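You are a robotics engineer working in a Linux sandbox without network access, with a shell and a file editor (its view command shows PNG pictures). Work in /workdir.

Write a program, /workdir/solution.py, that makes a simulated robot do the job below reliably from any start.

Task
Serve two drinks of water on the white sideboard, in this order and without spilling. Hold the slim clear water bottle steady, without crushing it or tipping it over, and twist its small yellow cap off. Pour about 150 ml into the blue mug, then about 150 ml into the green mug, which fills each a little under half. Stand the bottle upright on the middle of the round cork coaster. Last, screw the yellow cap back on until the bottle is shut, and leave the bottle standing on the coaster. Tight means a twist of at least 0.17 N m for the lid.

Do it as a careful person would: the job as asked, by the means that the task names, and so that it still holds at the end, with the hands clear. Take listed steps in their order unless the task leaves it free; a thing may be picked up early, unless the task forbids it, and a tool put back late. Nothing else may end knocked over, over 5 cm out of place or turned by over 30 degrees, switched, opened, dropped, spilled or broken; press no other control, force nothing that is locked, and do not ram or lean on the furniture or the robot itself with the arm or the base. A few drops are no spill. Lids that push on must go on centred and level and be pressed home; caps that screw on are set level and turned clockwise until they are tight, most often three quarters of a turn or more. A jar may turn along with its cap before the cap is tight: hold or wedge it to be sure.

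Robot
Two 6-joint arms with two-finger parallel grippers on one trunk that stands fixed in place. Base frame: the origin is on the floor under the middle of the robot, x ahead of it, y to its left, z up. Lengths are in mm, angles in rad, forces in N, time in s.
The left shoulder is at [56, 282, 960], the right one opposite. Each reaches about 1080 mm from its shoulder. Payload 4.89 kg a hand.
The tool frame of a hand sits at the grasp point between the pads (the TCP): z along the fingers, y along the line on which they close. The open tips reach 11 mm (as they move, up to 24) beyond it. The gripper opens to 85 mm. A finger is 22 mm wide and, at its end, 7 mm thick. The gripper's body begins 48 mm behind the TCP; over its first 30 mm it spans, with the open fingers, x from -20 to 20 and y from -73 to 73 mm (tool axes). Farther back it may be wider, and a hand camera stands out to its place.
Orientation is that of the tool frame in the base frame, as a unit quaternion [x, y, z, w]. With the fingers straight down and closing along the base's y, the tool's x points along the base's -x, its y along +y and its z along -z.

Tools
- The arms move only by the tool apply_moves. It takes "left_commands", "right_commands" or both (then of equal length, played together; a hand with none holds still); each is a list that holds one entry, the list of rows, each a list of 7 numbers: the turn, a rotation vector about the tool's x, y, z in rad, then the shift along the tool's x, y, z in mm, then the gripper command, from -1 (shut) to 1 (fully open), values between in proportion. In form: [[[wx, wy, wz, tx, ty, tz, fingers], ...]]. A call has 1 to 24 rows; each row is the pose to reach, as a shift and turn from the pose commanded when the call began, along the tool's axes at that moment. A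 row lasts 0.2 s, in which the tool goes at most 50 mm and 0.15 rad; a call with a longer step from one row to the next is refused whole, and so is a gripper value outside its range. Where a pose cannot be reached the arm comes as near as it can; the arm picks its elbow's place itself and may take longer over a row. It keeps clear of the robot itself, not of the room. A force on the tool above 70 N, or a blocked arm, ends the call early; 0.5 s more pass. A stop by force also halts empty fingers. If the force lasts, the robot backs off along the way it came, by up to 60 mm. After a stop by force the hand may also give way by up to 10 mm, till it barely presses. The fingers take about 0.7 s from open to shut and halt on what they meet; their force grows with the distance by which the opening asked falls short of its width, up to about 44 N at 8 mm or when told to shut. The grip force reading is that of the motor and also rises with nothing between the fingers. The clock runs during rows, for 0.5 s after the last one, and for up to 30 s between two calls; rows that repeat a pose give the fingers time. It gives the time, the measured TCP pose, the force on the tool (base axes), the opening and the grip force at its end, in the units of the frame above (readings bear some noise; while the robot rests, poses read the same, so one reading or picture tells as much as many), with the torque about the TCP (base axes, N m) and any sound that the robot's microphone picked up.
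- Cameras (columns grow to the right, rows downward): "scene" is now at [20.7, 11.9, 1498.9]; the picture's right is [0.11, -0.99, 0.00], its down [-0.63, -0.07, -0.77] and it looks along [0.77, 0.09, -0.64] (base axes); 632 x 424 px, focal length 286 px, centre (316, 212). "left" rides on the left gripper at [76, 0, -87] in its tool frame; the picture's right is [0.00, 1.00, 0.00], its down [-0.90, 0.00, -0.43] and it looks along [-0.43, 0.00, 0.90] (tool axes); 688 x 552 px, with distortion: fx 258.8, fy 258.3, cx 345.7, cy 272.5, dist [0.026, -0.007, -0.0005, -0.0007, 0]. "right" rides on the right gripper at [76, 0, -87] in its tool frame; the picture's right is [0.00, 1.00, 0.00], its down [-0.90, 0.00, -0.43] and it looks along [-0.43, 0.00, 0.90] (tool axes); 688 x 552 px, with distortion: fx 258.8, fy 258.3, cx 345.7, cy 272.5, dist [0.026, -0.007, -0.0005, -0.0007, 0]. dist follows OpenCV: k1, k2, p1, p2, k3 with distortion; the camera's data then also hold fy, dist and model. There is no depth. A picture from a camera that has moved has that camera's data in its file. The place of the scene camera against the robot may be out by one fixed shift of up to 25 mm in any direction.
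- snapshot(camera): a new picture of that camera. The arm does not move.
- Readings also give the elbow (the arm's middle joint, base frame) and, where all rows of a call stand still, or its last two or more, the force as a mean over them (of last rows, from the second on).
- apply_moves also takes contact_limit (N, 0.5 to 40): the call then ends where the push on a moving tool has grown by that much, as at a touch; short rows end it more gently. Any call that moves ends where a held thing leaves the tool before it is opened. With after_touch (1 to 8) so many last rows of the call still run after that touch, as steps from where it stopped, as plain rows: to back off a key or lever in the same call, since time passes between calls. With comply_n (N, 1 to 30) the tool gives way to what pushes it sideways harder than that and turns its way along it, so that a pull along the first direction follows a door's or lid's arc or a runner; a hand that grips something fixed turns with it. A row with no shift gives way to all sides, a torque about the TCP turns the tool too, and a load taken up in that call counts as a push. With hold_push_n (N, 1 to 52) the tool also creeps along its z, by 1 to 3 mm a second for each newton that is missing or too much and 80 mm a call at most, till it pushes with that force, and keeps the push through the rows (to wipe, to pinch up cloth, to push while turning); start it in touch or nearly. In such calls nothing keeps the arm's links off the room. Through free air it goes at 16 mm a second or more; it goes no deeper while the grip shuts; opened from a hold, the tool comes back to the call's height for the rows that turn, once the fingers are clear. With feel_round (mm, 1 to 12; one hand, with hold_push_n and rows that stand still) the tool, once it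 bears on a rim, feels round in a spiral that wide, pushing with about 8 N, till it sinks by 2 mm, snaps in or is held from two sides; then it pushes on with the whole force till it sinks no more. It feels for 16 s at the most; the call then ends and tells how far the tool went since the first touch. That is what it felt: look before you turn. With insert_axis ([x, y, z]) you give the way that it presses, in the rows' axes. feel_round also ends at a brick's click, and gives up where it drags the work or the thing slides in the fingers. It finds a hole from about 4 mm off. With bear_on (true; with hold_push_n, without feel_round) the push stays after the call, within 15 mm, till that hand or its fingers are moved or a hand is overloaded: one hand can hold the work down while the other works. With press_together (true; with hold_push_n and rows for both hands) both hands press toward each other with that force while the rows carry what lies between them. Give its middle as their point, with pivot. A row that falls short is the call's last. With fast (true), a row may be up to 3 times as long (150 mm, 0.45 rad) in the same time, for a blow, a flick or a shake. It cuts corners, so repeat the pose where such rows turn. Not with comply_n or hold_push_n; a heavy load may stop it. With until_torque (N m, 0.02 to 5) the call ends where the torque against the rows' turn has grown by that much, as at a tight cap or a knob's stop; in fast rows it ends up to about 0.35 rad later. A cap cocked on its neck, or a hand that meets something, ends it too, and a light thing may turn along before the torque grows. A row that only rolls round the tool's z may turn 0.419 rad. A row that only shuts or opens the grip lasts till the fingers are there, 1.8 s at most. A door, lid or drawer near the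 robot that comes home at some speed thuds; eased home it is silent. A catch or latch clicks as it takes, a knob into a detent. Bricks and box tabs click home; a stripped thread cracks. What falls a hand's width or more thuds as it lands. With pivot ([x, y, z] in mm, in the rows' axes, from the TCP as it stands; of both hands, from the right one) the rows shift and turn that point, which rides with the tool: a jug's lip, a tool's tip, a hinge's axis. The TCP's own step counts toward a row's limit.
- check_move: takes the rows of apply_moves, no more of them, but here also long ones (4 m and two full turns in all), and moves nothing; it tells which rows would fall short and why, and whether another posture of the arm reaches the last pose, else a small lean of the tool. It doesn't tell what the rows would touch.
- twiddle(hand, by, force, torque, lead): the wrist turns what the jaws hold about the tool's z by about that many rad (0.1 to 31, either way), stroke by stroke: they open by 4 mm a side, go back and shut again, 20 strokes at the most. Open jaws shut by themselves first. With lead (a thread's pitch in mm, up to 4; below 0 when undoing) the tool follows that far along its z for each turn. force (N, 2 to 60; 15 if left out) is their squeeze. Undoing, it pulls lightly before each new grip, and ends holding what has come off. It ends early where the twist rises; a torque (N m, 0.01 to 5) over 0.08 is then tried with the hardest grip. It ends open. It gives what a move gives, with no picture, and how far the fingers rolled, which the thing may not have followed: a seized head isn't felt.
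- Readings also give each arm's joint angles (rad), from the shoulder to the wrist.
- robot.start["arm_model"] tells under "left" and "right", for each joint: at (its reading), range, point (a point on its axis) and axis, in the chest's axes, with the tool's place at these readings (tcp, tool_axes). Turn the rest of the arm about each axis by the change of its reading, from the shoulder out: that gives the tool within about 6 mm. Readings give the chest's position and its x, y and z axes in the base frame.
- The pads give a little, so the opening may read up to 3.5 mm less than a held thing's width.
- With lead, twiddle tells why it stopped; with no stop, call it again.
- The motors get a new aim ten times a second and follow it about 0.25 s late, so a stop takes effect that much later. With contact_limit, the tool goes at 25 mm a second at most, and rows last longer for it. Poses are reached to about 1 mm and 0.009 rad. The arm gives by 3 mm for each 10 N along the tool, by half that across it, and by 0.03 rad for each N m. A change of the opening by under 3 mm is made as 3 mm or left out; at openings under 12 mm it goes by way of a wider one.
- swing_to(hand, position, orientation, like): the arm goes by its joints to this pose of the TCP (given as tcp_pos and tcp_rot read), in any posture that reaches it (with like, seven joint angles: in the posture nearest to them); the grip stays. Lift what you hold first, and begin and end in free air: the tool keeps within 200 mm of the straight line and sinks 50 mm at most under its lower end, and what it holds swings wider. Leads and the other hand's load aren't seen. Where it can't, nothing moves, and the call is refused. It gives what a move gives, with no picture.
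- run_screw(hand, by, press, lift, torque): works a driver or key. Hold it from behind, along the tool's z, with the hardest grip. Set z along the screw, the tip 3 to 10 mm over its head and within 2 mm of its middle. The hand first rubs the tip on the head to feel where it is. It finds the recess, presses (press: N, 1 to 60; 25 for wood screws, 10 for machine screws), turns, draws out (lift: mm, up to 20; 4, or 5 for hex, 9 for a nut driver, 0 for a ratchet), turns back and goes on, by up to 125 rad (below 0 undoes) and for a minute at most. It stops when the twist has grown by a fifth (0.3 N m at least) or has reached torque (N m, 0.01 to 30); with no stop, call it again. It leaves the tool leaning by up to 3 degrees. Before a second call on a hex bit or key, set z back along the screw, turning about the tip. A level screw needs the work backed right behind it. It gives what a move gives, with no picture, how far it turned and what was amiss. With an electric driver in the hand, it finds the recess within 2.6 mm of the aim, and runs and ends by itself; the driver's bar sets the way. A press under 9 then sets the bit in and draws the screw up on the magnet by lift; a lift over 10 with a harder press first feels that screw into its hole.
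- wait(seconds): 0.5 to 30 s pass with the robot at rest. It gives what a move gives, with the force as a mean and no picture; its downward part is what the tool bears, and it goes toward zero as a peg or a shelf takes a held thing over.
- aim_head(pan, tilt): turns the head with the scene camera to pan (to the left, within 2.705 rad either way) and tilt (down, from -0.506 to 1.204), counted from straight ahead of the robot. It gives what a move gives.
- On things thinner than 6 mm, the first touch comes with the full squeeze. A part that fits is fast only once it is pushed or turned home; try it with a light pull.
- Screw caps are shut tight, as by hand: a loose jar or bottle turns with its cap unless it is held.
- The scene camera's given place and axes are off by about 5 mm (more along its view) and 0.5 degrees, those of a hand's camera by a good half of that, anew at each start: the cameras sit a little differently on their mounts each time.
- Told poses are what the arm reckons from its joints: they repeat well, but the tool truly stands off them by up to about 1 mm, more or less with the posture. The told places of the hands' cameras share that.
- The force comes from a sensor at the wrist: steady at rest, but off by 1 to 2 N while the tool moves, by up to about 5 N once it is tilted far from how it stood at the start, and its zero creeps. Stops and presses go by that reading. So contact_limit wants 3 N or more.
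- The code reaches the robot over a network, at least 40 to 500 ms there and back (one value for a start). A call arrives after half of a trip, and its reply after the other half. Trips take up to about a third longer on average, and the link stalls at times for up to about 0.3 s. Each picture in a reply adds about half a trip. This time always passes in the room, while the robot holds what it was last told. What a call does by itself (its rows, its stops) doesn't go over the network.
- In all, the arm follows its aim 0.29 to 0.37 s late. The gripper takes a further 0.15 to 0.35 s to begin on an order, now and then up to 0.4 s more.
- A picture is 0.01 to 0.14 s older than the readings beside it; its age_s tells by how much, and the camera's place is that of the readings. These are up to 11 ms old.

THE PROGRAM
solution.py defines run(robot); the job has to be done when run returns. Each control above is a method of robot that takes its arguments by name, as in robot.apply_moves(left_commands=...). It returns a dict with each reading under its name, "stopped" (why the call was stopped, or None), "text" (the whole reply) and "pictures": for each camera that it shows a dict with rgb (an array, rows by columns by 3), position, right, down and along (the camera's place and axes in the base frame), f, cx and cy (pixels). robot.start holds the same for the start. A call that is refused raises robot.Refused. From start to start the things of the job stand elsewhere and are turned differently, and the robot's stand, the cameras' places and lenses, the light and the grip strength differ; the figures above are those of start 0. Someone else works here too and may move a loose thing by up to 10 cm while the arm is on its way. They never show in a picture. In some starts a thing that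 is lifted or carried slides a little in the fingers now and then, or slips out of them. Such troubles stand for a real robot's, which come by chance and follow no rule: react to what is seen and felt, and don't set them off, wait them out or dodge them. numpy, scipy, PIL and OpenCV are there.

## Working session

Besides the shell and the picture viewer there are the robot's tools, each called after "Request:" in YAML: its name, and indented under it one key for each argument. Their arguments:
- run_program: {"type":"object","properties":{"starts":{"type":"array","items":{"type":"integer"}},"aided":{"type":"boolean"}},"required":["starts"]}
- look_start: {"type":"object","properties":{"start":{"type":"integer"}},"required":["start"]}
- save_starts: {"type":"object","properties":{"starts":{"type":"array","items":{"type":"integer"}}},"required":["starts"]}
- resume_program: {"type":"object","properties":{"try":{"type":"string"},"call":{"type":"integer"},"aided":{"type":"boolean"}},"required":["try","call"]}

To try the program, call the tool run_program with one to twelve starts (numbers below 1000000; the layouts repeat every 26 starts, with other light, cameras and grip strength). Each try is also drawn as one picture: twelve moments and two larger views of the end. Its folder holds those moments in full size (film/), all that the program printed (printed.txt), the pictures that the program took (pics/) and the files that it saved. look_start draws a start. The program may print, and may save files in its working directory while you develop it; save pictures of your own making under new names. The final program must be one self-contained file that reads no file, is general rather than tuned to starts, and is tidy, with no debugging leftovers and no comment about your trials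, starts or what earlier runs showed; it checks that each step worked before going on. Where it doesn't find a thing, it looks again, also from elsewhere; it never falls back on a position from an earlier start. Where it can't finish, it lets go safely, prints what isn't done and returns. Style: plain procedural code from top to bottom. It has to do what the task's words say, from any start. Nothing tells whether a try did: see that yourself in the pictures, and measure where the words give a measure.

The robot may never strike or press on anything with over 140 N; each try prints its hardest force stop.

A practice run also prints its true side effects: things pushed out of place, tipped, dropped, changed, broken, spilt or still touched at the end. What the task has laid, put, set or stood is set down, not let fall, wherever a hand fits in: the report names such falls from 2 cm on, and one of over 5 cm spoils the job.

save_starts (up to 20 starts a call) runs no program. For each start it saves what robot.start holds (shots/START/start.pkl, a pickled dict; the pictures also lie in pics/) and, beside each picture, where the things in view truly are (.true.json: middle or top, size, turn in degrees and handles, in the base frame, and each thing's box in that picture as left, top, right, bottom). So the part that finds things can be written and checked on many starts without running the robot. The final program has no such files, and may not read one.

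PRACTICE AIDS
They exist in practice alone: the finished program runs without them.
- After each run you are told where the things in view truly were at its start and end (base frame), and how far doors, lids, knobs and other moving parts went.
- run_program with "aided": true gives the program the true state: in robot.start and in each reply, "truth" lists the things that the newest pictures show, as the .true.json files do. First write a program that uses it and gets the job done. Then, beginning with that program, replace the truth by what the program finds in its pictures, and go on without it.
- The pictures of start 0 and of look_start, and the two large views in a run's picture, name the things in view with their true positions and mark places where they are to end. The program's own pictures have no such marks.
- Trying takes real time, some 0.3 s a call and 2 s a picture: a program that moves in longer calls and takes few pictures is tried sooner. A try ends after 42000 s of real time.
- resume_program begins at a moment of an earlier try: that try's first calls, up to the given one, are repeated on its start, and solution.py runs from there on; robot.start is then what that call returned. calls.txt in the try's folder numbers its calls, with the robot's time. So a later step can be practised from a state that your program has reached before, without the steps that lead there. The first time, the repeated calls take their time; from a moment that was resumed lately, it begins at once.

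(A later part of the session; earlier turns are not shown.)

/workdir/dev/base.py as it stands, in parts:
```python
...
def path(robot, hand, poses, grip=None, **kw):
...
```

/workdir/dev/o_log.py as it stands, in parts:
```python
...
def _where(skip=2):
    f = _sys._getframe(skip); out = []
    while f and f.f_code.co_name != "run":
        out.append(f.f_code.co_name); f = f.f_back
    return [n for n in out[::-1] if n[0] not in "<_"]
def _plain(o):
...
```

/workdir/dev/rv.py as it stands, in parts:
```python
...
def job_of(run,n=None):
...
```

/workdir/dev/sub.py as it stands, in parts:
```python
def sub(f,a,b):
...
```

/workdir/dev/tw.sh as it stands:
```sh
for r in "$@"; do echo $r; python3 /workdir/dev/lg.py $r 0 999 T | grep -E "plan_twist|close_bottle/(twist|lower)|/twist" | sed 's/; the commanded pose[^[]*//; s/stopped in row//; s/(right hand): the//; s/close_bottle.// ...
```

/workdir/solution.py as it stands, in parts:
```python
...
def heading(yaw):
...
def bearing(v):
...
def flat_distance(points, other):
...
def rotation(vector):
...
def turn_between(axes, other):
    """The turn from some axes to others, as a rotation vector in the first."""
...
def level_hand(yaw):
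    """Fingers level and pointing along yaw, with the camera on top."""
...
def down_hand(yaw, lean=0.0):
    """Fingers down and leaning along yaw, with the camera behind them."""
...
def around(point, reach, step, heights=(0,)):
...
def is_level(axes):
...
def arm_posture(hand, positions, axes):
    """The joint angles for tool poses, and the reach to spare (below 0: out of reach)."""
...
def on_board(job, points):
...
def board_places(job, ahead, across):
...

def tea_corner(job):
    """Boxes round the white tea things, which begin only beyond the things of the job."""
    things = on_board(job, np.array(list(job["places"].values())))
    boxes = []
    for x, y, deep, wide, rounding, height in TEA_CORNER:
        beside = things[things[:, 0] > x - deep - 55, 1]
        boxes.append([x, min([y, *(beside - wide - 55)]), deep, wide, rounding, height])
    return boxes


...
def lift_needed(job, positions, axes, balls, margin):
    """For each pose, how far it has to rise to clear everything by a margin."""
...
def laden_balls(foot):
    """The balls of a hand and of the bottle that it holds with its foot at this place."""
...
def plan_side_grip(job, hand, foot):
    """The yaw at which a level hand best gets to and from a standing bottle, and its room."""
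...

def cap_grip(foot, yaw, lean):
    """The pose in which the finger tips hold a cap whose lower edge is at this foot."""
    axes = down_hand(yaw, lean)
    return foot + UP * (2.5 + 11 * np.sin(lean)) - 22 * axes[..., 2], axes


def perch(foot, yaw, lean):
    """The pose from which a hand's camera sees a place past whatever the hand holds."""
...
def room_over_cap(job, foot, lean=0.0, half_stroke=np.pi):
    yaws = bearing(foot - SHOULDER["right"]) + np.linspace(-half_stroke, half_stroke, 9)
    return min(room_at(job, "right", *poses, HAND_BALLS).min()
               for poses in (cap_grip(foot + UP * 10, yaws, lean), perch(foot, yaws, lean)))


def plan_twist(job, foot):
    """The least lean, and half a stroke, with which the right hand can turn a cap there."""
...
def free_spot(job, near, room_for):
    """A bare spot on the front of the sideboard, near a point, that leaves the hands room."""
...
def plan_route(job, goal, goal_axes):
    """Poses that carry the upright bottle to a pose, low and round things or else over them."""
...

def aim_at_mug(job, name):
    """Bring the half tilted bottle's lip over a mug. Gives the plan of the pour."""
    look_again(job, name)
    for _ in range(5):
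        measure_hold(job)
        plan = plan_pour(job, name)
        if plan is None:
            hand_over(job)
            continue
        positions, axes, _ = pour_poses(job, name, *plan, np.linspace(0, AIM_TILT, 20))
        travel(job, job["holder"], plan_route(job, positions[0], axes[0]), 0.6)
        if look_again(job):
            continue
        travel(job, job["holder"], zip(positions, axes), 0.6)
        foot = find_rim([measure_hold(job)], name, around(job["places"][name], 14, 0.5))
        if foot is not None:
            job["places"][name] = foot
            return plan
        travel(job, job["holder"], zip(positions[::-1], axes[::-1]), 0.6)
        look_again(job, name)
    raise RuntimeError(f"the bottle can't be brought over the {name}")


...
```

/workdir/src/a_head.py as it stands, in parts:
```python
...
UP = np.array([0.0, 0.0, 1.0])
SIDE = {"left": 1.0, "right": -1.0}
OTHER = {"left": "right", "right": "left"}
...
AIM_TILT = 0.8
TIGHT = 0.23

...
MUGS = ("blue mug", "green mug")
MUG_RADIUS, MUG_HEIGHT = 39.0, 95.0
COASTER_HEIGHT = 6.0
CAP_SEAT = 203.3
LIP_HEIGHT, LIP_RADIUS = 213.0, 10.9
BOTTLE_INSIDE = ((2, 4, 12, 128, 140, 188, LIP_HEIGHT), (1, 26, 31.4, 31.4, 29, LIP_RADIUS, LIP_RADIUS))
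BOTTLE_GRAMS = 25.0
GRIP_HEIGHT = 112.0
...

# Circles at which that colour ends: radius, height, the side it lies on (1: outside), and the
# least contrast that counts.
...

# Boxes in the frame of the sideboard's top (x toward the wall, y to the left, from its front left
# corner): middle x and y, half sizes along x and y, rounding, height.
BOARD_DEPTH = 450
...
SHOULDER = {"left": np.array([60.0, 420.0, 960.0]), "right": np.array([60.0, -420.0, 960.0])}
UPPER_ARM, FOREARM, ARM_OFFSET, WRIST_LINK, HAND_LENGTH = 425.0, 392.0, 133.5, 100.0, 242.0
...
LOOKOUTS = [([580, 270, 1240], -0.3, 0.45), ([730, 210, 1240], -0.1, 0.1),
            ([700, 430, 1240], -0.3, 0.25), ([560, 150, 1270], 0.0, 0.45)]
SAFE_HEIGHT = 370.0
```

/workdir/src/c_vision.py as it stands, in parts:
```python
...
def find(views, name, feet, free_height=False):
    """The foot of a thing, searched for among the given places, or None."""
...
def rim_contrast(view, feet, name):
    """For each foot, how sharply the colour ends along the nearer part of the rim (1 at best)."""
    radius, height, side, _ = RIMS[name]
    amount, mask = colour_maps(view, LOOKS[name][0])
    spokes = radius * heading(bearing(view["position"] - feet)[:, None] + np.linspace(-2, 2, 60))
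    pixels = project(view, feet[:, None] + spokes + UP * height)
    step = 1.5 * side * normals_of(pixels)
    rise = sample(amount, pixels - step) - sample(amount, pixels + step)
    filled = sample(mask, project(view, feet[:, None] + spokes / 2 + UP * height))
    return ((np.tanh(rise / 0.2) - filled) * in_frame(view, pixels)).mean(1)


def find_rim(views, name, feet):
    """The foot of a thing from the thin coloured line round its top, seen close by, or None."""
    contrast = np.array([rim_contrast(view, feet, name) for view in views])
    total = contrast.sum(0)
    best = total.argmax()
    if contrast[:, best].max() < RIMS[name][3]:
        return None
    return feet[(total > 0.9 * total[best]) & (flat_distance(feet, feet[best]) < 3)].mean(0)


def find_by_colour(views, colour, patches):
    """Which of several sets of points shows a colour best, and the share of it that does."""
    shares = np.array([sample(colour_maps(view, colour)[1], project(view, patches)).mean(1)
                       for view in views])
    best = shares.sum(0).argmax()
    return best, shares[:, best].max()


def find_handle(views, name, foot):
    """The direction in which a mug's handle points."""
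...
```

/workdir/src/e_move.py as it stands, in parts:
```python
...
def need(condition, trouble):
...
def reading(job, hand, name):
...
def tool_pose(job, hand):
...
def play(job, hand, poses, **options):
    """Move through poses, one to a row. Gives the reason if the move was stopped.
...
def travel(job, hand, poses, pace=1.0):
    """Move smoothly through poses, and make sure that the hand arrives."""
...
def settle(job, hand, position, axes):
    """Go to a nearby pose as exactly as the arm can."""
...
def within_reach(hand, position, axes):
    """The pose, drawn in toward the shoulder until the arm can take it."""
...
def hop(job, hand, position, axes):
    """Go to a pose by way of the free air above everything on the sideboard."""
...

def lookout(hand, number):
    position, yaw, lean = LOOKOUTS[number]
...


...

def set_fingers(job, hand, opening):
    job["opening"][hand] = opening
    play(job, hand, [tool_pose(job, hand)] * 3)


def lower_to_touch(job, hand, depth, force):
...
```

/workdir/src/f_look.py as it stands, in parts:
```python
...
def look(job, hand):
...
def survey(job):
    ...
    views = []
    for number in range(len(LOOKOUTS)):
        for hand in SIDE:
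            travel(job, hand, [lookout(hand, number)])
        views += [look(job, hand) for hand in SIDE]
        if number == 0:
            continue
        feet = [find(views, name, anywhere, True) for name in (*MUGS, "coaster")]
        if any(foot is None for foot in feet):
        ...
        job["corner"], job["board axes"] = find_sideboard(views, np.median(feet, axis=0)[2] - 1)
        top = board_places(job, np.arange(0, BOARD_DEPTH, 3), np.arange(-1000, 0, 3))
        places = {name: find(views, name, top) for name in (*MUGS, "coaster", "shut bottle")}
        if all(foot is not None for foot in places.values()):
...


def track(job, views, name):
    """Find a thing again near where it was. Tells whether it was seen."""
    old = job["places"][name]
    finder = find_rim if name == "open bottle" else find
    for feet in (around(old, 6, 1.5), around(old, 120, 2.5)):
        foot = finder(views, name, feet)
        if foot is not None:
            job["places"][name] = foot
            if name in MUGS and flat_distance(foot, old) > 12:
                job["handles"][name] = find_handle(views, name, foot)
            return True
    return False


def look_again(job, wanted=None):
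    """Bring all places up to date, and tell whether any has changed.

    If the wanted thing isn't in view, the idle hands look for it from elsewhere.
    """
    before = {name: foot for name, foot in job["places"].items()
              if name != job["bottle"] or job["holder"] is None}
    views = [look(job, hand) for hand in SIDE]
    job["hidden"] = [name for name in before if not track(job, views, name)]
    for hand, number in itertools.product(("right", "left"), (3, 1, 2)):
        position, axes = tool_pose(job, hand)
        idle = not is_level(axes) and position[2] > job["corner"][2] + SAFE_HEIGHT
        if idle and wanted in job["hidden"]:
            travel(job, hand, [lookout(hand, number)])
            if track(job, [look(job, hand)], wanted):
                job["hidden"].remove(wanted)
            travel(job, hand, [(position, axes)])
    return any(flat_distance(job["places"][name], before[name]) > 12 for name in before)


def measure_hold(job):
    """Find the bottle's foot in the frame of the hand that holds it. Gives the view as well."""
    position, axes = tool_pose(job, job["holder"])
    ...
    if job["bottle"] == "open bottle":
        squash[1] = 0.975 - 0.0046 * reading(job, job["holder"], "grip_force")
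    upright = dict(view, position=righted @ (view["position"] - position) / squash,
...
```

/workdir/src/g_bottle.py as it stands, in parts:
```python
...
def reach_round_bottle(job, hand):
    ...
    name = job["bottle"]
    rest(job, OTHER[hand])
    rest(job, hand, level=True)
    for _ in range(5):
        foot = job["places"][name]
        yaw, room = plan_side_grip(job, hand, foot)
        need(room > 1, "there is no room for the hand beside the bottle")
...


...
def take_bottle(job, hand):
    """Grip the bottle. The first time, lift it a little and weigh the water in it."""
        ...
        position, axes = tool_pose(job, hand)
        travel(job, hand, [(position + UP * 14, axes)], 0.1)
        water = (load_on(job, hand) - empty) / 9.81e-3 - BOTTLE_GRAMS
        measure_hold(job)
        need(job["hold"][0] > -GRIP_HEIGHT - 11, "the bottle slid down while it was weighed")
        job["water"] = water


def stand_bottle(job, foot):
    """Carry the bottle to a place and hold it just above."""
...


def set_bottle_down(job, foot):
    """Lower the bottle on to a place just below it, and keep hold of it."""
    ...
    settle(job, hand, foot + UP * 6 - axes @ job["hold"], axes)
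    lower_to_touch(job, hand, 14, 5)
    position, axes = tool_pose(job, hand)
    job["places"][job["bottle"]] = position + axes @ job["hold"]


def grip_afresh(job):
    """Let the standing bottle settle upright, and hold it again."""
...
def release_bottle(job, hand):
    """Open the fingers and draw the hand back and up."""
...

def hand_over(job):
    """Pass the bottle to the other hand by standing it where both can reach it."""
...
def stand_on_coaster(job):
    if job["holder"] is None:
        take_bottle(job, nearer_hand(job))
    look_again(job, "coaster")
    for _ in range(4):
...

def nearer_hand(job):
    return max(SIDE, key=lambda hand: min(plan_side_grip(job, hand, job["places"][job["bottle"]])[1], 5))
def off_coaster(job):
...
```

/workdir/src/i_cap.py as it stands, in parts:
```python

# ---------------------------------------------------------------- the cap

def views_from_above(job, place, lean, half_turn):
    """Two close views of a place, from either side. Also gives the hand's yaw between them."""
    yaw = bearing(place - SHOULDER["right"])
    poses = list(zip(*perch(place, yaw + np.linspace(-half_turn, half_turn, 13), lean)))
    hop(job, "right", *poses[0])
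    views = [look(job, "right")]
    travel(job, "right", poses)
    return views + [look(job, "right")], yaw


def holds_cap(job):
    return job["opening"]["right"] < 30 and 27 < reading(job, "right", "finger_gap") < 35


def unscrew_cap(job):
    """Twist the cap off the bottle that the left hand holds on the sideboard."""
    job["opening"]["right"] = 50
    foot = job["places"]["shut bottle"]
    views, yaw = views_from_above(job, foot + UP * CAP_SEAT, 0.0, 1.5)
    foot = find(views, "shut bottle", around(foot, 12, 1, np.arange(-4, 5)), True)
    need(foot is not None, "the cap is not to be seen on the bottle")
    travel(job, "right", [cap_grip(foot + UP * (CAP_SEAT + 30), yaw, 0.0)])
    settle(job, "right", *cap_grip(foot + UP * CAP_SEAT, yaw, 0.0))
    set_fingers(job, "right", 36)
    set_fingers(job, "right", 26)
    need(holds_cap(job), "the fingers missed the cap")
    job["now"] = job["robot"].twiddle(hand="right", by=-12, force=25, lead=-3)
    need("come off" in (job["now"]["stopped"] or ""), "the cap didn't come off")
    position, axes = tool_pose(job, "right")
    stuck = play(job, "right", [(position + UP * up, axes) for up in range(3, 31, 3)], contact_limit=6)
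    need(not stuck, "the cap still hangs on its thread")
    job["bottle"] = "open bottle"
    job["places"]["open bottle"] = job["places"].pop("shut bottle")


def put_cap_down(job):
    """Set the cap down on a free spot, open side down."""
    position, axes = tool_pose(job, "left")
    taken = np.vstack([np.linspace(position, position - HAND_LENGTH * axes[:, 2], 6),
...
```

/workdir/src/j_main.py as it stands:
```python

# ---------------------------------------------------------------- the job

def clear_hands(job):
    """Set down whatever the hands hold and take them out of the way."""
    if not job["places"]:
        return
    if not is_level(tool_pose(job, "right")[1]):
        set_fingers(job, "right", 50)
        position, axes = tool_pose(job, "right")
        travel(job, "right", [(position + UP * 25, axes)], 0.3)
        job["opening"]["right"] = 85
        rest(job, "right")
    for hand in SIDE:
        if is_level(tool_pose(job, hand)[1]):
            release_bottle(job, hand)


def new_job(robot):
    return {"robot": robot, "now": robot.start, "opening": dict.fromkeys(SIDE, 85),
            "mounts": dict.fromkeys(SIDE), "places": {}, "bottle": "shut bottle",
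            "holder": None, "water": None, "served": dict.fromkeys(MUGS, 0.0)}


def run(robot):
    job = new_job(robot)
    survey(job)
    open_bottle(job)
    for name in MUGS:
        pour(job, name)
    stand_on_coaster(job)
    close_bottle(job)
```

View /tmp/m.png

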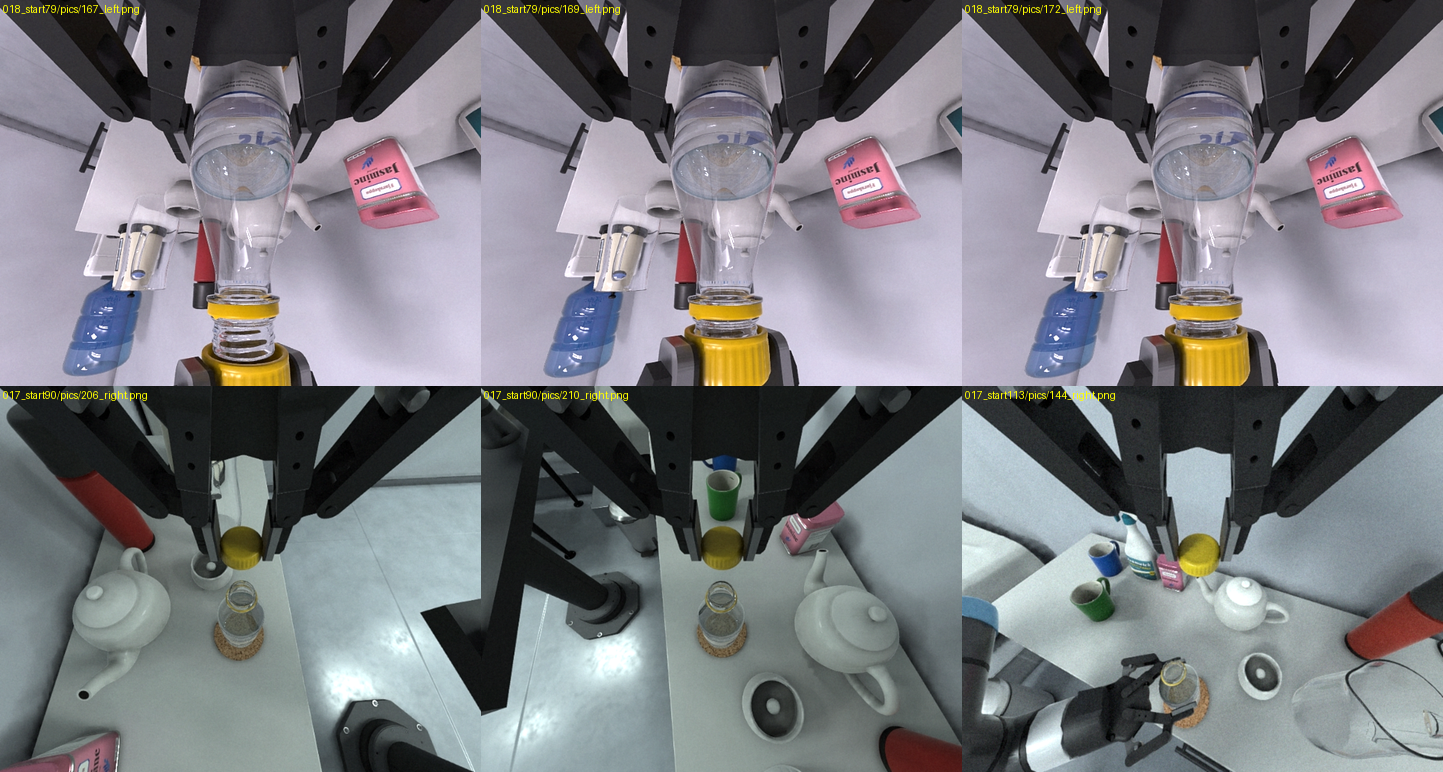

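```bash
cd /workdir
cat > /tmp/e.py <<'E'
import sys; sys.path.insert(0,'dev')
from sub import sub
def cut(f,a,b,new):
    s=open(f).read(); i=s.index(a); j=s.index(b) if b else len(s)
    open(f,'w').write(s[:i]+new+s[j:])
cut('src/a_head.py','# Circles at which','# Boxes in the frame','''# Circles at which that colour ends: radius, height, and the side that it lies on (1: outside).
RIMS = {"blue mug": (37.3, MUG_HEIGHT, 1), "green mug": (37.3, MUG_HEIGHT, 1),
        "open bottle": (15.3, 198.5, -1)}

''')
sub('a','SAFE_HEIGHT = 370.0','SAFE_HEIGHT = 370.0\nHANDS_APART = 330.0')
sub('c','radius, height, side, _ = RIMS','radius, height, side = RIMS')
cut('src/c_vision.py','def find_rim','def find_by_colour','''def find_rim(views, name, feet, least):
    """The foot of a thing from the thin coloured line round its top, or None."""
    contrast = sum(rim_contrast(view, feet, name) for view in views)
    best = contrast.argmax()
    if contrast[best] < least:
        return None
    return feet[(contrast > 0.9 * contrast[best]) & (flat_distance(feet, feet[best]) < 3)].mean(0)


''')
cut('src/e_move.py','def lookout','def set_fingers','''def is_idle(job, hand):
    position, axes = tool_pose(job, hand)
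    return not is_level(axes) and position[2] > job["corner"][2] + SAFE_HEIGHT + 10


def rest(job, hand, level=False, clear_of=()):
    """Take an empty hand aloft, its fingers level or down, well to the side of the other's work."""
    side = SIDE[hand]
    work = [tool_pose(job, OTHER[hand])[0], *clear_of]
    out = max(270, *(side * place[1] + HANDS_APART for place in work))
    place = np.array([580, side * out, job["corner"][2] + SAFE_HEIGHT + 50])
    poses = {False: (place, down_hand(-side * out / 900, 0.45)),
             True: (place + [60, 60 * side, 0], level_hand(-0.2 * side))}
    position, axes = tool_pose(job, hand)
    was_level = bool(is_level(axes))
    if np.linalg.norm(poses[was_level][0] - position) > 30:
        hop(job, hand, *poses[was_level])
    if was_level != level:
        position, axes = poses[level]
        job["now"] = job["robot"].swing_to(
            hand=hand, position=position.tolist(),
            orientation=Rotation.from_matrix(axes).as_quat().tolist(),
            like=arm_posture(hand, position, axes)[0].tolist())


def make_way(job, hand, places):
    """Take the other hand out of the way of a hand that is about to go to some places."""
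    if is_idle(job, OTHER[hand]):
        rest(job, OTHER[hand], clear_of=places)


''')
sub('f','''    for number in range(len(LOOKOUTS)):
        for hand in SIDE:
            travel(job, hand, [lookout(hand, number)])
        views += [look(job, hand) for hand in SIDE]
        if number == 0:
            continue
''','''    for (x, y, z), yaw, lean in LOOKOUTS:
        for hand, side in SIDE.items():
            travel(job, hand, [([x, side * y, z], down_hand(side * yaw, lean))])
        views += [look(job, hand) for hand in SIDE]
        if len(views) < 4:
            continue
''')
cut('src/f_look.py','def track','def measure_hold','''def track(job, views, name):
    """Find a thing again, where it was or else farther off. Tells whether it was seen."""
    old = job["places"][name]
    wide = whole_board(job) if name == "cap" else around(old, 120, 2.5)
    for feet, least in ((around(old, 6, 1.5), 0.35), (wide, 1.1)):
        foot = find_rim(views, name, feet, least) if name == "open bottle" else find(views, name, feet)
        if foot is not None:
            job["places"][name] = foot
            if name in MUGS and flat_distance(foot, old) > 12:
                job["handles"][name] = find_handle(views, name, foot)
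            return True
    return False


def look_again(job, wanted=None):
    """Bring all places up to date, and tell whether any has changed.

    If the wanted thing isn't in view, the idle hands look for it from elsewhere.
    """
    names = {*MUGS, "coaster", wanted} - {None}
    before = dict(job["places"])
    views = [look(job, hand) for hand in SIDE]
    job["seen"] = {name for name in names if track(job, views, name)}
    for hand, (ahead, out) in itertools.product(("right", "left"), ((150, 0), (220, 150))):
        if wanted in names - job["seen"] and is_idle(job, hand):
            position = tool_pose(job, hand)[0] + [ahead, SIDE[hand] * out, 0]
            yaw = np.clip(bearing(before[wanted] - position), -1.2, 1.2)
            travel(job, hand, [within_reach(hand, position, down_hand(yaw, 0.3))])
            if track(job, [look(job, hand), views[hand == "left"]], wanted):
                job["seen"].add(wanted)
            rest(job, hand)
    return any(flat_distance(job["places"][name], before[name]) > 12 for name in names)


''')
sub('f','''            top = board_places''','''            top = board_places''') if 0 else None
sub('f','''        top = board_places(job, np.arange(0, BOARD_DEPTH, 3), np.arange(-1000, 0, 3))
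        places = {name: find(views, name, top) for name in (*MUGS, "coaster", "shut bottle")}''','''        places = {name: find(views, name, whole_board(job))
                  for name in (*MUGS, "coaster", "shut bottle")}''')
sub('d','''def tea_corner''','''def whole_board(job):
    return board_places(job, np.arange(0, BOARD_DEPTH, 3), np.arange(-1000, 0, 3))


def tea_corner''')
sub('f','0.975 - 0.0046 * reading(job, job["holder"], "grip_force")','(reading(job, job["holder"], "finger_gap") + 1.2) / BOTTLE_WIDTH')
sub('a','BOTTLE_GRAMS = 25.0','BOTTLE_WIDTH, BOTTLE_GRAMS = 64.0, 25.0')
sub('g','''    rest(job, OTHER[hand])
    rest(job, hand, level=True)
    for _ in range(5):
        foot = job["places"][name]
''','''    make_way(job, hand, [job["places"][name]])
    rest(job, hand, level=True)
    for _ in range(4):
        foot = job["places"][name]
''')
sub('g','''        need(job["hold"][0] > -GRIP_HEIGHT - 11, "the bottle slid''','''        need(slide(job) < 10, "the bottle slid''')
cut('src/g_bottle.py','def stand_bottle','def set_bottle_down','''def slide(job):
    """How far the bottle was last seen to have slid or swung in the fingers."""
    return max(abs(job["hold"][0] + GRIP_HEIGHT), abs(job["hold"][2]) / 2)


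def carry(job, goal, axes):
    route = plan_route(job, goal, axes)
    make_way(job, job["holder"], [position for position, _ in route])
    travel(job, job["holder"], route, 0.6)


def carry_over(job, foot):
    """Carry the bottle to a place and hold it just above."""
    axes = level_hand(plan_side_grip(job, job["holder"], foot)[0])
    carry(job, foot + UP * 20 - axes @ job["hold"], axes)


def stand_nearby(job, room_for):
    """Stand the bottle on a near spot that leaves enough room, and keep hold of it."""
    hand = job["holder"]
    spot = free_spot(job, tool_pose(job, hand)[0],
                     lambda foot: min(plan_side_grip(job, hand, foot)[1], room_for(foot)))
    carry_over(job, spot)
    set_bottle_down(job, spot)


''')
sub('g','lower_to_touch(job, hand, 14, 5)','lower_to_touch(job, hand, 18, 5)')
cut('src/g_bottle.py','def hand_over','def nearer_hand','''def hold_firmly(job):
    """See to it that a hand holds the bottle as it should, and grip it anew if it has slid."""
    if job["holder"] is None:
        take_bottle(job, nearer_hand(job))
    measure_hold(job)
    if slide(job) > 4:
        stand_nearby(job, lambda foot: np.inf)
        grip_afresh(job)


def hand_over(job):
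    """Pass the bottle to the other hand by standing it where both can reach it."""
    hand = job["holder"]
    stand_nearby(job, lambda foot: plan_side_grip(job, OTHER[hand], foot)[1])
    release_bottle(job, hand)
    take_bottle(job, OTHER[hand])


def stand_on_coaster(job):
    for _ in range(6):
        hold_firmly(job)
        look_again(job, "coaster")
        if plan_side_grip(job, job["holder"], job["places"]["coaster"])[1] < 5:
            hand_over(job)
        carry_over(job, job["places"]["coaster"] + UP * COASTER_HEIGHT)
        if look_again(job, "coaster"):
            continue
        need("coaster" in job["seen"], "the coaster is not to be seen")
        set_bottle_down(job, job["places"]["coaster"] + UP * COASTER_HEIGHT)
        grip_afresh(job)
        if off_coaster(job) < 5:
            return
    raise RuntimeError("the bottle doesn't come to stand on the middle of the coaster")


''')
sub('h','''        measure_hold(job)
        plan = plan_pour''','''        hold_firmly(job)
        plan = plan_pour''')
sub('h','''        travel(job, job["holder"], plan_route(job, positions[0], axes[0]), 0.6)
''','''        carry(job, positions[0], axes[0])
''')
sub('h','        if foot is not None:\n','        if foot is not None and slide(job) < 9:\n')
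sub('h','''    if job["holder"] is None:
        take_bottle(job, nearer_hand(job))
''','')
open('src/i_cap.py','w').write('''

# ---------------------------------------------------------------- the cap

def views_from_above(job, place, lean, half_turn):
    """Two close views of a place, from either side, with the right hand's camera."""
    yaws = cap_yaw(place) + np.linspace(-half_turn, half_turn, 13)
    poses = list(zip(*perch(place, yaws, lean)))
    make_way(job, "right", [place])
    job["opening"]["right"] = 50
    hop(job, "right", *poses[0])
    views = [look(job, "right")]
    travel(job, "right", poses)
    return views + [look(job, "right")]


def sight_neck(job, lean, half_turn):
    """Find the axis of the standing bottle exactly, by its ring or its cap. Gives its foot."""
    foot = job["places"][job["bottle"]]
    views = views_from_above(job, foot + UP * CAP_SEAT, lean, half_turn)
    if job["bottle"] == "open bottle":
        foot = find_rim(views, "open bottle", around(foot, 14, 0.5), 0.5)
    else:
        foot = find(views, "shut bottle", around(foot, 12, 1, np.arange(-4, 5)), True)
    need(foot is not None, "the top of the bottle is not to be seen")
    return foot


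def now_call_bottle(job, name):
    job["places"][name] = job["places"].pop(job["bottle"])
    job["bottle"] = name


def holds_cap(job):
    return job["opening"]["right"] < 30 and 27 < reading(job, "right", "finger_gap") < 35


def grip_cap(job, foot, yaw, lean, opening=26):
    settle(job, "right", *cap_grip(foot, yaw, lean))
    set_fingers(job, "right", 36)
    set_fingers(job, "right", opening)
    need(holds_cap(job), "the fingers missed the cap")


def let_go_of_cap(job):
    """Open the right hand's fingers and draw it up."""
    set_fingers(job, "right", 50)
    position, axes = tool_pose(job, "right")
    travel(job, "right", [(position + UP * 25, axes)], 0.3)


def lift_cap_off(job):
    position, axes = tool_pose(job, "right")
    poses = [(position + UP * rise, axes) for rise in range(5, 26, 5)]
    need(not play(job, "right", poses, contact_limit=8), "the cap still hangs on its thread")
    now_call_bottle(job, "open bottle")
    job["places"]["cap"] = np.r_[position[:2], job["corner"][2]]


def put_cap_down(job):
    """Set the cap down, open side down, where the hand gets at it now and at the end."""
    coaster = job["places"]["coaster"]
    position, axes = tool_pose(job, "left")
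    wrist = coaster - HAND_LENGTH * heading(plan_side_grip(job, "left", coaster)[0])
    taken = np.vstack([np.linspace(position, position - HAND_LENGTH * axes[:, 2], 6),
                       np.linspace(coaster, wrist, 6), job["places"]["open bottle"]])
    posts = [[x, y, 0, 0, 50, 270] for x, y, _ in on_board(job, taken)]
    mugs = {name: job["places"][name] for name in MUGS}
    crowded = dict(job, clutter=job["clutter"] + posts, places=mugs)
    lean = plan_twist(job, coaster + UP * (COASTER_HEIGHT + CAP_SEAT))[0]
    spot = free_spot(crowded, coaster - [0, 150, 0], lambda foot: min(
        room_over_cap(crowded, foot, 0.0, 0.0), room_over_cap(crowded, foot, lean, 0.5)))
    job["places"]["cap"] = spot
    hop(job, "right", *cap_grip(spot + UP * 16, cap_yaw(spot), 0.0))
    need(holds_cap(job), "the cap has slipped from the fingers")
    lower_to_touch(job, "right", 26, 3)
    let_go_of_cap(job)
    job["opening"]["right"] = 85
    rest(job, "right")


def open_bottle(job):
    """Hold the bottle with the left hand, where the right one can twist its cap off."""
    if job["bottle"] == "open bottle":
        return
    take_bottle(job, "left")
    stand_nearby(job, lambda foot: room_over_cap(job, foot + UP * CAP_SEAT))
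    grip_afresh(job)
    foot = sight_neck(job, 0.0, 1.5)
    travel(job, "right", [cap_grip(foot + UP * (CAP_SEAT + 30), cap_yaw(foot), 0.0)])
    grip_cap(job, foot + UP * CAP_SEAT, cap_yaw(foot), 0.0)
    job["now"] = job["robot"].twiddle(hand="right", by=-12, force=25, lead=-3)
    need("come off" in (job["now"]["stopped"] or ""), "the cap didn't come off")
    lift_cap_off(job)
    put_cap_down(job)


def cap_in_fingers(job, foot):
    """Where the held cap, expected at this foot, is seen in the frame of the right hand."""
    position, axes = tool_pose(job, "right")
    seen = find([look(job, "right")], "cap", around(foot, 6, 1))
    need(holds_cap(job) and seen is not None, "the cap doesn't sit straight in the fingers")
    return (seen - position) @ axes


def pick_cap_up(job, lean):
    """Grip the cap where it lies. Gives its place in the frame of the hand."""
    need("cap" in job["seen"], "the cap is not to be seen")
    views = views_from_above(job, job["places"]["cap"], lean, 0.5)
    foot = find(views, "cap", around(job["places"]["cap"], 12, 1, np.arange(-4, 5)), True)
    need(foot is not None, "the cap isn't where the hand comes for it")
    travel(job, "right", [cap_grip(foot + UP * 30, cap_yaw(foot), lean)])
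    grip_cap(job, foot, cap_yaw(foot), lean)
    return cap_in_fingers(job, foot)


def press_down(job, poses, force, **options):
    axis = -UP @ tool_pose(job, "right")[1]
    return play(job, "right", poses, hold_push_n=force, insert_axis=axis.tolist(), **options)


def set_cap_on(job, foot, yaw, lean):
    """Fetch the cap and press it lightly over the neck. Gives the place of its lower edge."""
    hold = pick_cap_up(job, lean)
    edge = foot + UP * (LIP_HEIGHT + 4)
    above, axes = cap_grip(edge, yaw, lean)
    hop(job, "right", *perch(foot + UP * CAP_SEAT, yaw, lean))
    slid = cap_in_fingers(job, edge + tool_pose(job, "right")[0] - above) - hold
    need(np.linalg.norm(slid) < 1.8, "the cap has slid in the fingers")
    travel(job, "right", [(above + UP * 12, axes), (above, axes)], 0.6)
    settle(job, "right", above, axes)
    lower_to_touch(job, "right", 18, 3)
    for options in ({}, {"feel_round": 3}):
        press_down(job, [tool_pose(job, "right")] * 8, 7, **options)
        sunk = (above - tool_pose(job, "right")[0])[2]
        if sunk > 9.5:
            now_call_bottle(job, "shut bottle")
            del job["places"]["cap"]
            job["turned"] = 0.0
            return edge - UP * (sunk - 1)
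    raise RuntimeError("the cap doesn't go over the neck")


def turned_poses(job, pivot, angle, step=0.13):
    """Poses that take the right hand by an angle round an upright axis."""
    position, axes = tool_pose(job, "right")
    turns = rotation(np.outer(np.linspace(0, angle, int(abs(angle) / step) + 2)[1:], UP))
    return [(pivot + turn @ (position - pivot), turn @ axes) for turn in turns]


def twist(job, pivot, angle, step, push):
    """Turn the held cap clockwise while pressing it down. Tells how far, and if it came up hard."""
    axes = tool_pose(job, "right")[1]
    wound_up = np.clip(-reading(job, "right", "torque")[2], 0, TIGHT - 0.03)
    stopped = press_down(job, turned_poses(job, pivot, -angle, step), push,
                         until_torque=TIGHT - wound_up)
    need(not stopped or "torque" in stopped, stopped)
    angle = np.linalg.norm(turn_between(axes, tool_pose(job, "right")[1]))
    job["turned"] += angle
    return angle, bool(stopped)


def screw_cap_down(job, seat, yaw, lean, stroke):
    """Turn the held cap stroke by stroke, until it comes up hard in a slow twist as well.

    A bottle that the other hand can't reach is kept from turning by pressing it on the coaster.
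    """
    push, opening = (4, 26) if job["holder"] else (28, 22)
    set_fingers(job, "right", opening)
    for _ in range(int(4 * np.pi / stroke)):
        angle, hard = twist(job, seat, stroke, 0.13, push)
        if hard and job["turned"] < 2.5:
            travel(job, "right", turned_poses(job, seat, angle + 0.2))
            lift_cap_off(job)
            raise RuntimeError("the cap sat askew on the neck")
        if hard and twist(job, seat, 0.2, 0.01, push)[1]:
            return
        position, axes = tool_pose(job, "right")
        travel(job, "right", [(position + UP * 0.1 * push, axes)])
        set_fingers(job, "right", 42)
        travel(job, "right", turned_poses(job, seat, angle))
        grip_cap(job, seat - UP * min(0.5 * job["turned"], 2), yaw, lean, opening)
    raise RuntimeError("the cap doesn't go tight")


def close_bottle(job):
    if job["holder"] == "right":
        release_bottle(job, "right")
    if job["holder"] is None and nearer_hand(job) == "left":
        take_bottle(job, "left")
    if job["bottle"] == "open bottle":
        look_again(job, "cap")
    lean, half_stroke = plan_twist(job, job["places"][job["bottle"]] + UP * CAP_SEAT)
    foot = sight_neck(job, lean, half_stroke)
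    seat, yaw = foot + UP * CAP_SEAT, cap_yaw(foot) + half_stroke
    if job["bottle"] == "open bottle":
        seat = set_cap_on(job, foot, yaw, lean)
    else:
        travel(job, "right", [cap_grip(seat + UP * 30, yaw, lean)])
        grip_cap(job, seat, yaw, lean)
    screw_cap_down(job, seat, yaw, lean, 2 * half_stroke)
''')
sub('d','''def cap_grip(''','''def cap_yaw(foot):
    return bearing(foot - SHOULDER["right"])


def cap_grip(''')
sub('d','yaws = bearing(foot - SHOULDER["right"]) + np.linspace(-half','yaws = cap_yaw(foot) + np.linspace(-half')
sub('a','TIGHT = 0.23','TIGHT = 0.27')
open('src/j_main.py','w').write('''

# ---------------------------------------------------------------- the job

def free_cap_hand(job):
    if is_level(tool_pose(job, "right")[1]):
        return
    if holds_cap(job) and job["bottle"] == "open bottle":
        put_cap_down(job)
    elif job["opening"]["right"] < 50:
        let_go_of_cap(job)
    job["opening"]["right"] = 85
    rest(job, "right")


def free_bottle_hand(job):
    if job["lifted"]:
        right_bottle(job)
        stand_nearby(job, lambda foot: np.inf)
    for hand in SIDE:
        if is_level(tool_pose(job, hand)[1]):
            release_bottle(job, hand)


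def leave_bottle(job):
    """Take the hands clear, and see that the shut bottle stands on the middle of the coaster."""
    for _ in range(2):
        free_cap_hand(job)
        free_bottle_hand(job)
        look_again(job, "shut bottle")
        need("shut bottle" in job["seen"], "the shut bottle is not to be seen")
        if off_coaster(job) < 12:
            return
        stand_on_coaster(job)
    raise RuntimeError("the bottle isn't on the middle of the coaster")


def attempt(job, step, *arguments):
    """Run a step, and tell whether it worked."""
    try:
        step(job, *arguments)
    except (RuntimeError, job["robot"].Refused) as trouble:
        print(f"Trouble: {trouble}")
        return False
    return True


def new_job(robot):
    return {"robot": robot, "now": robot.start, "opening": dict.fromkeys(SIDE, 85),
            "mounts": dict.fromkeys(SIDE), "places": {}, "bottle": "shut bottle", "holder": None,
            "lifted": False, "water": None, "served": dict.fromkeys(MUGS, 0.0)}


def run(robot):
    job = new_job(robot)
    steps = [("find the things", survey), ("open the bottle", open_bottle),
             ("fill the blue mug", pour, "blue mug"), ("fill the green mug", pour, "green mug"),
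             ("stand the bottle on the coaster", stand_on_coaster),
             ("screw the cap on", close_bottle), ("leave the bottle on the coaster", leave_bottle)]
    failures = 0
    while steps and failures < 4:
        if attempt(job, *steps[0][1:]):
            steps, failures = steps[1:], 0
            continue
        failures += 1
        if job["places"]:
            attempt(job, free_cap_hand)
            attempt(job, free_bottle_hand)
    if steps:
        print("Not done:", ", ".join(step[0] for step in steps))
''')
sub('h','''def aim_at_mug''','''def right_bottle(job):
    """Bring a tilted bottle upright, raising it clear of what is under it."""
    hand = job["holder"]
    position, axes = tool_pose(job, hand)
    upright = level_hand(bearing(axes[:, 2]))
    turns = axes @ rotation(np.outer(np.linspace(0, 1, 12), turn_between(axes, upright)))
    lifts = lift_needed(job, position + np.zeros((12, 3)), turns, laden_balls(job["hold"]), 10)
    if axes[2, 0] < 0.99:
        travel(job, hand, zip(position + np.outer(np.maximum.accumulate(lifts.clip(0)), UP), turns))


def aim_at_mug''')
sub('g','''        travel(job, hand, [(position + UP * 14, axes)], 0.1)
''','''        job["lifted"] = True
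        travel(job, hand, [(position + UP * 14, axes)], 0.1)
''')
sub('g','''    travel(job, job["holder"], route, 0.6)
''','''    job["lifted"] = True
    travel(job, job["holder"], route, 0.6)
''')
sub('g','''    job["places"][job["bottle"]] = position + axes @ job["hold"]
''','''    job["places"][job["bottle"]], job["lifted"] = position + axes @ job["hold"], False
''')
E
python3 /tmp/e.py; cat >> dev/o_log.py <<'E'
_attempt = attempt
def attempt(job, step, *a):
    def _s(job, *a):
        try: step(job, *a)
        except Exception as e:
            print("at", job["robot"].n, [f.name for f in _tb.extract_tb(e.__traceback__)][1:-1][-3:], end=" "); raise
    return _attempt(job, _s, *a)
E
sed -i 's/if n\[0\] not in "<_"\]/if n[0] not in "<_" and n != "attempt"]/' dev/o_log.py; sh dev/build.sh; python3 -m pyflakes solution.py | head; sh dev/build.sh dry log
```

```text
1344 solution.py
1403 solution.py
python3.13: No module named pyflakes
```

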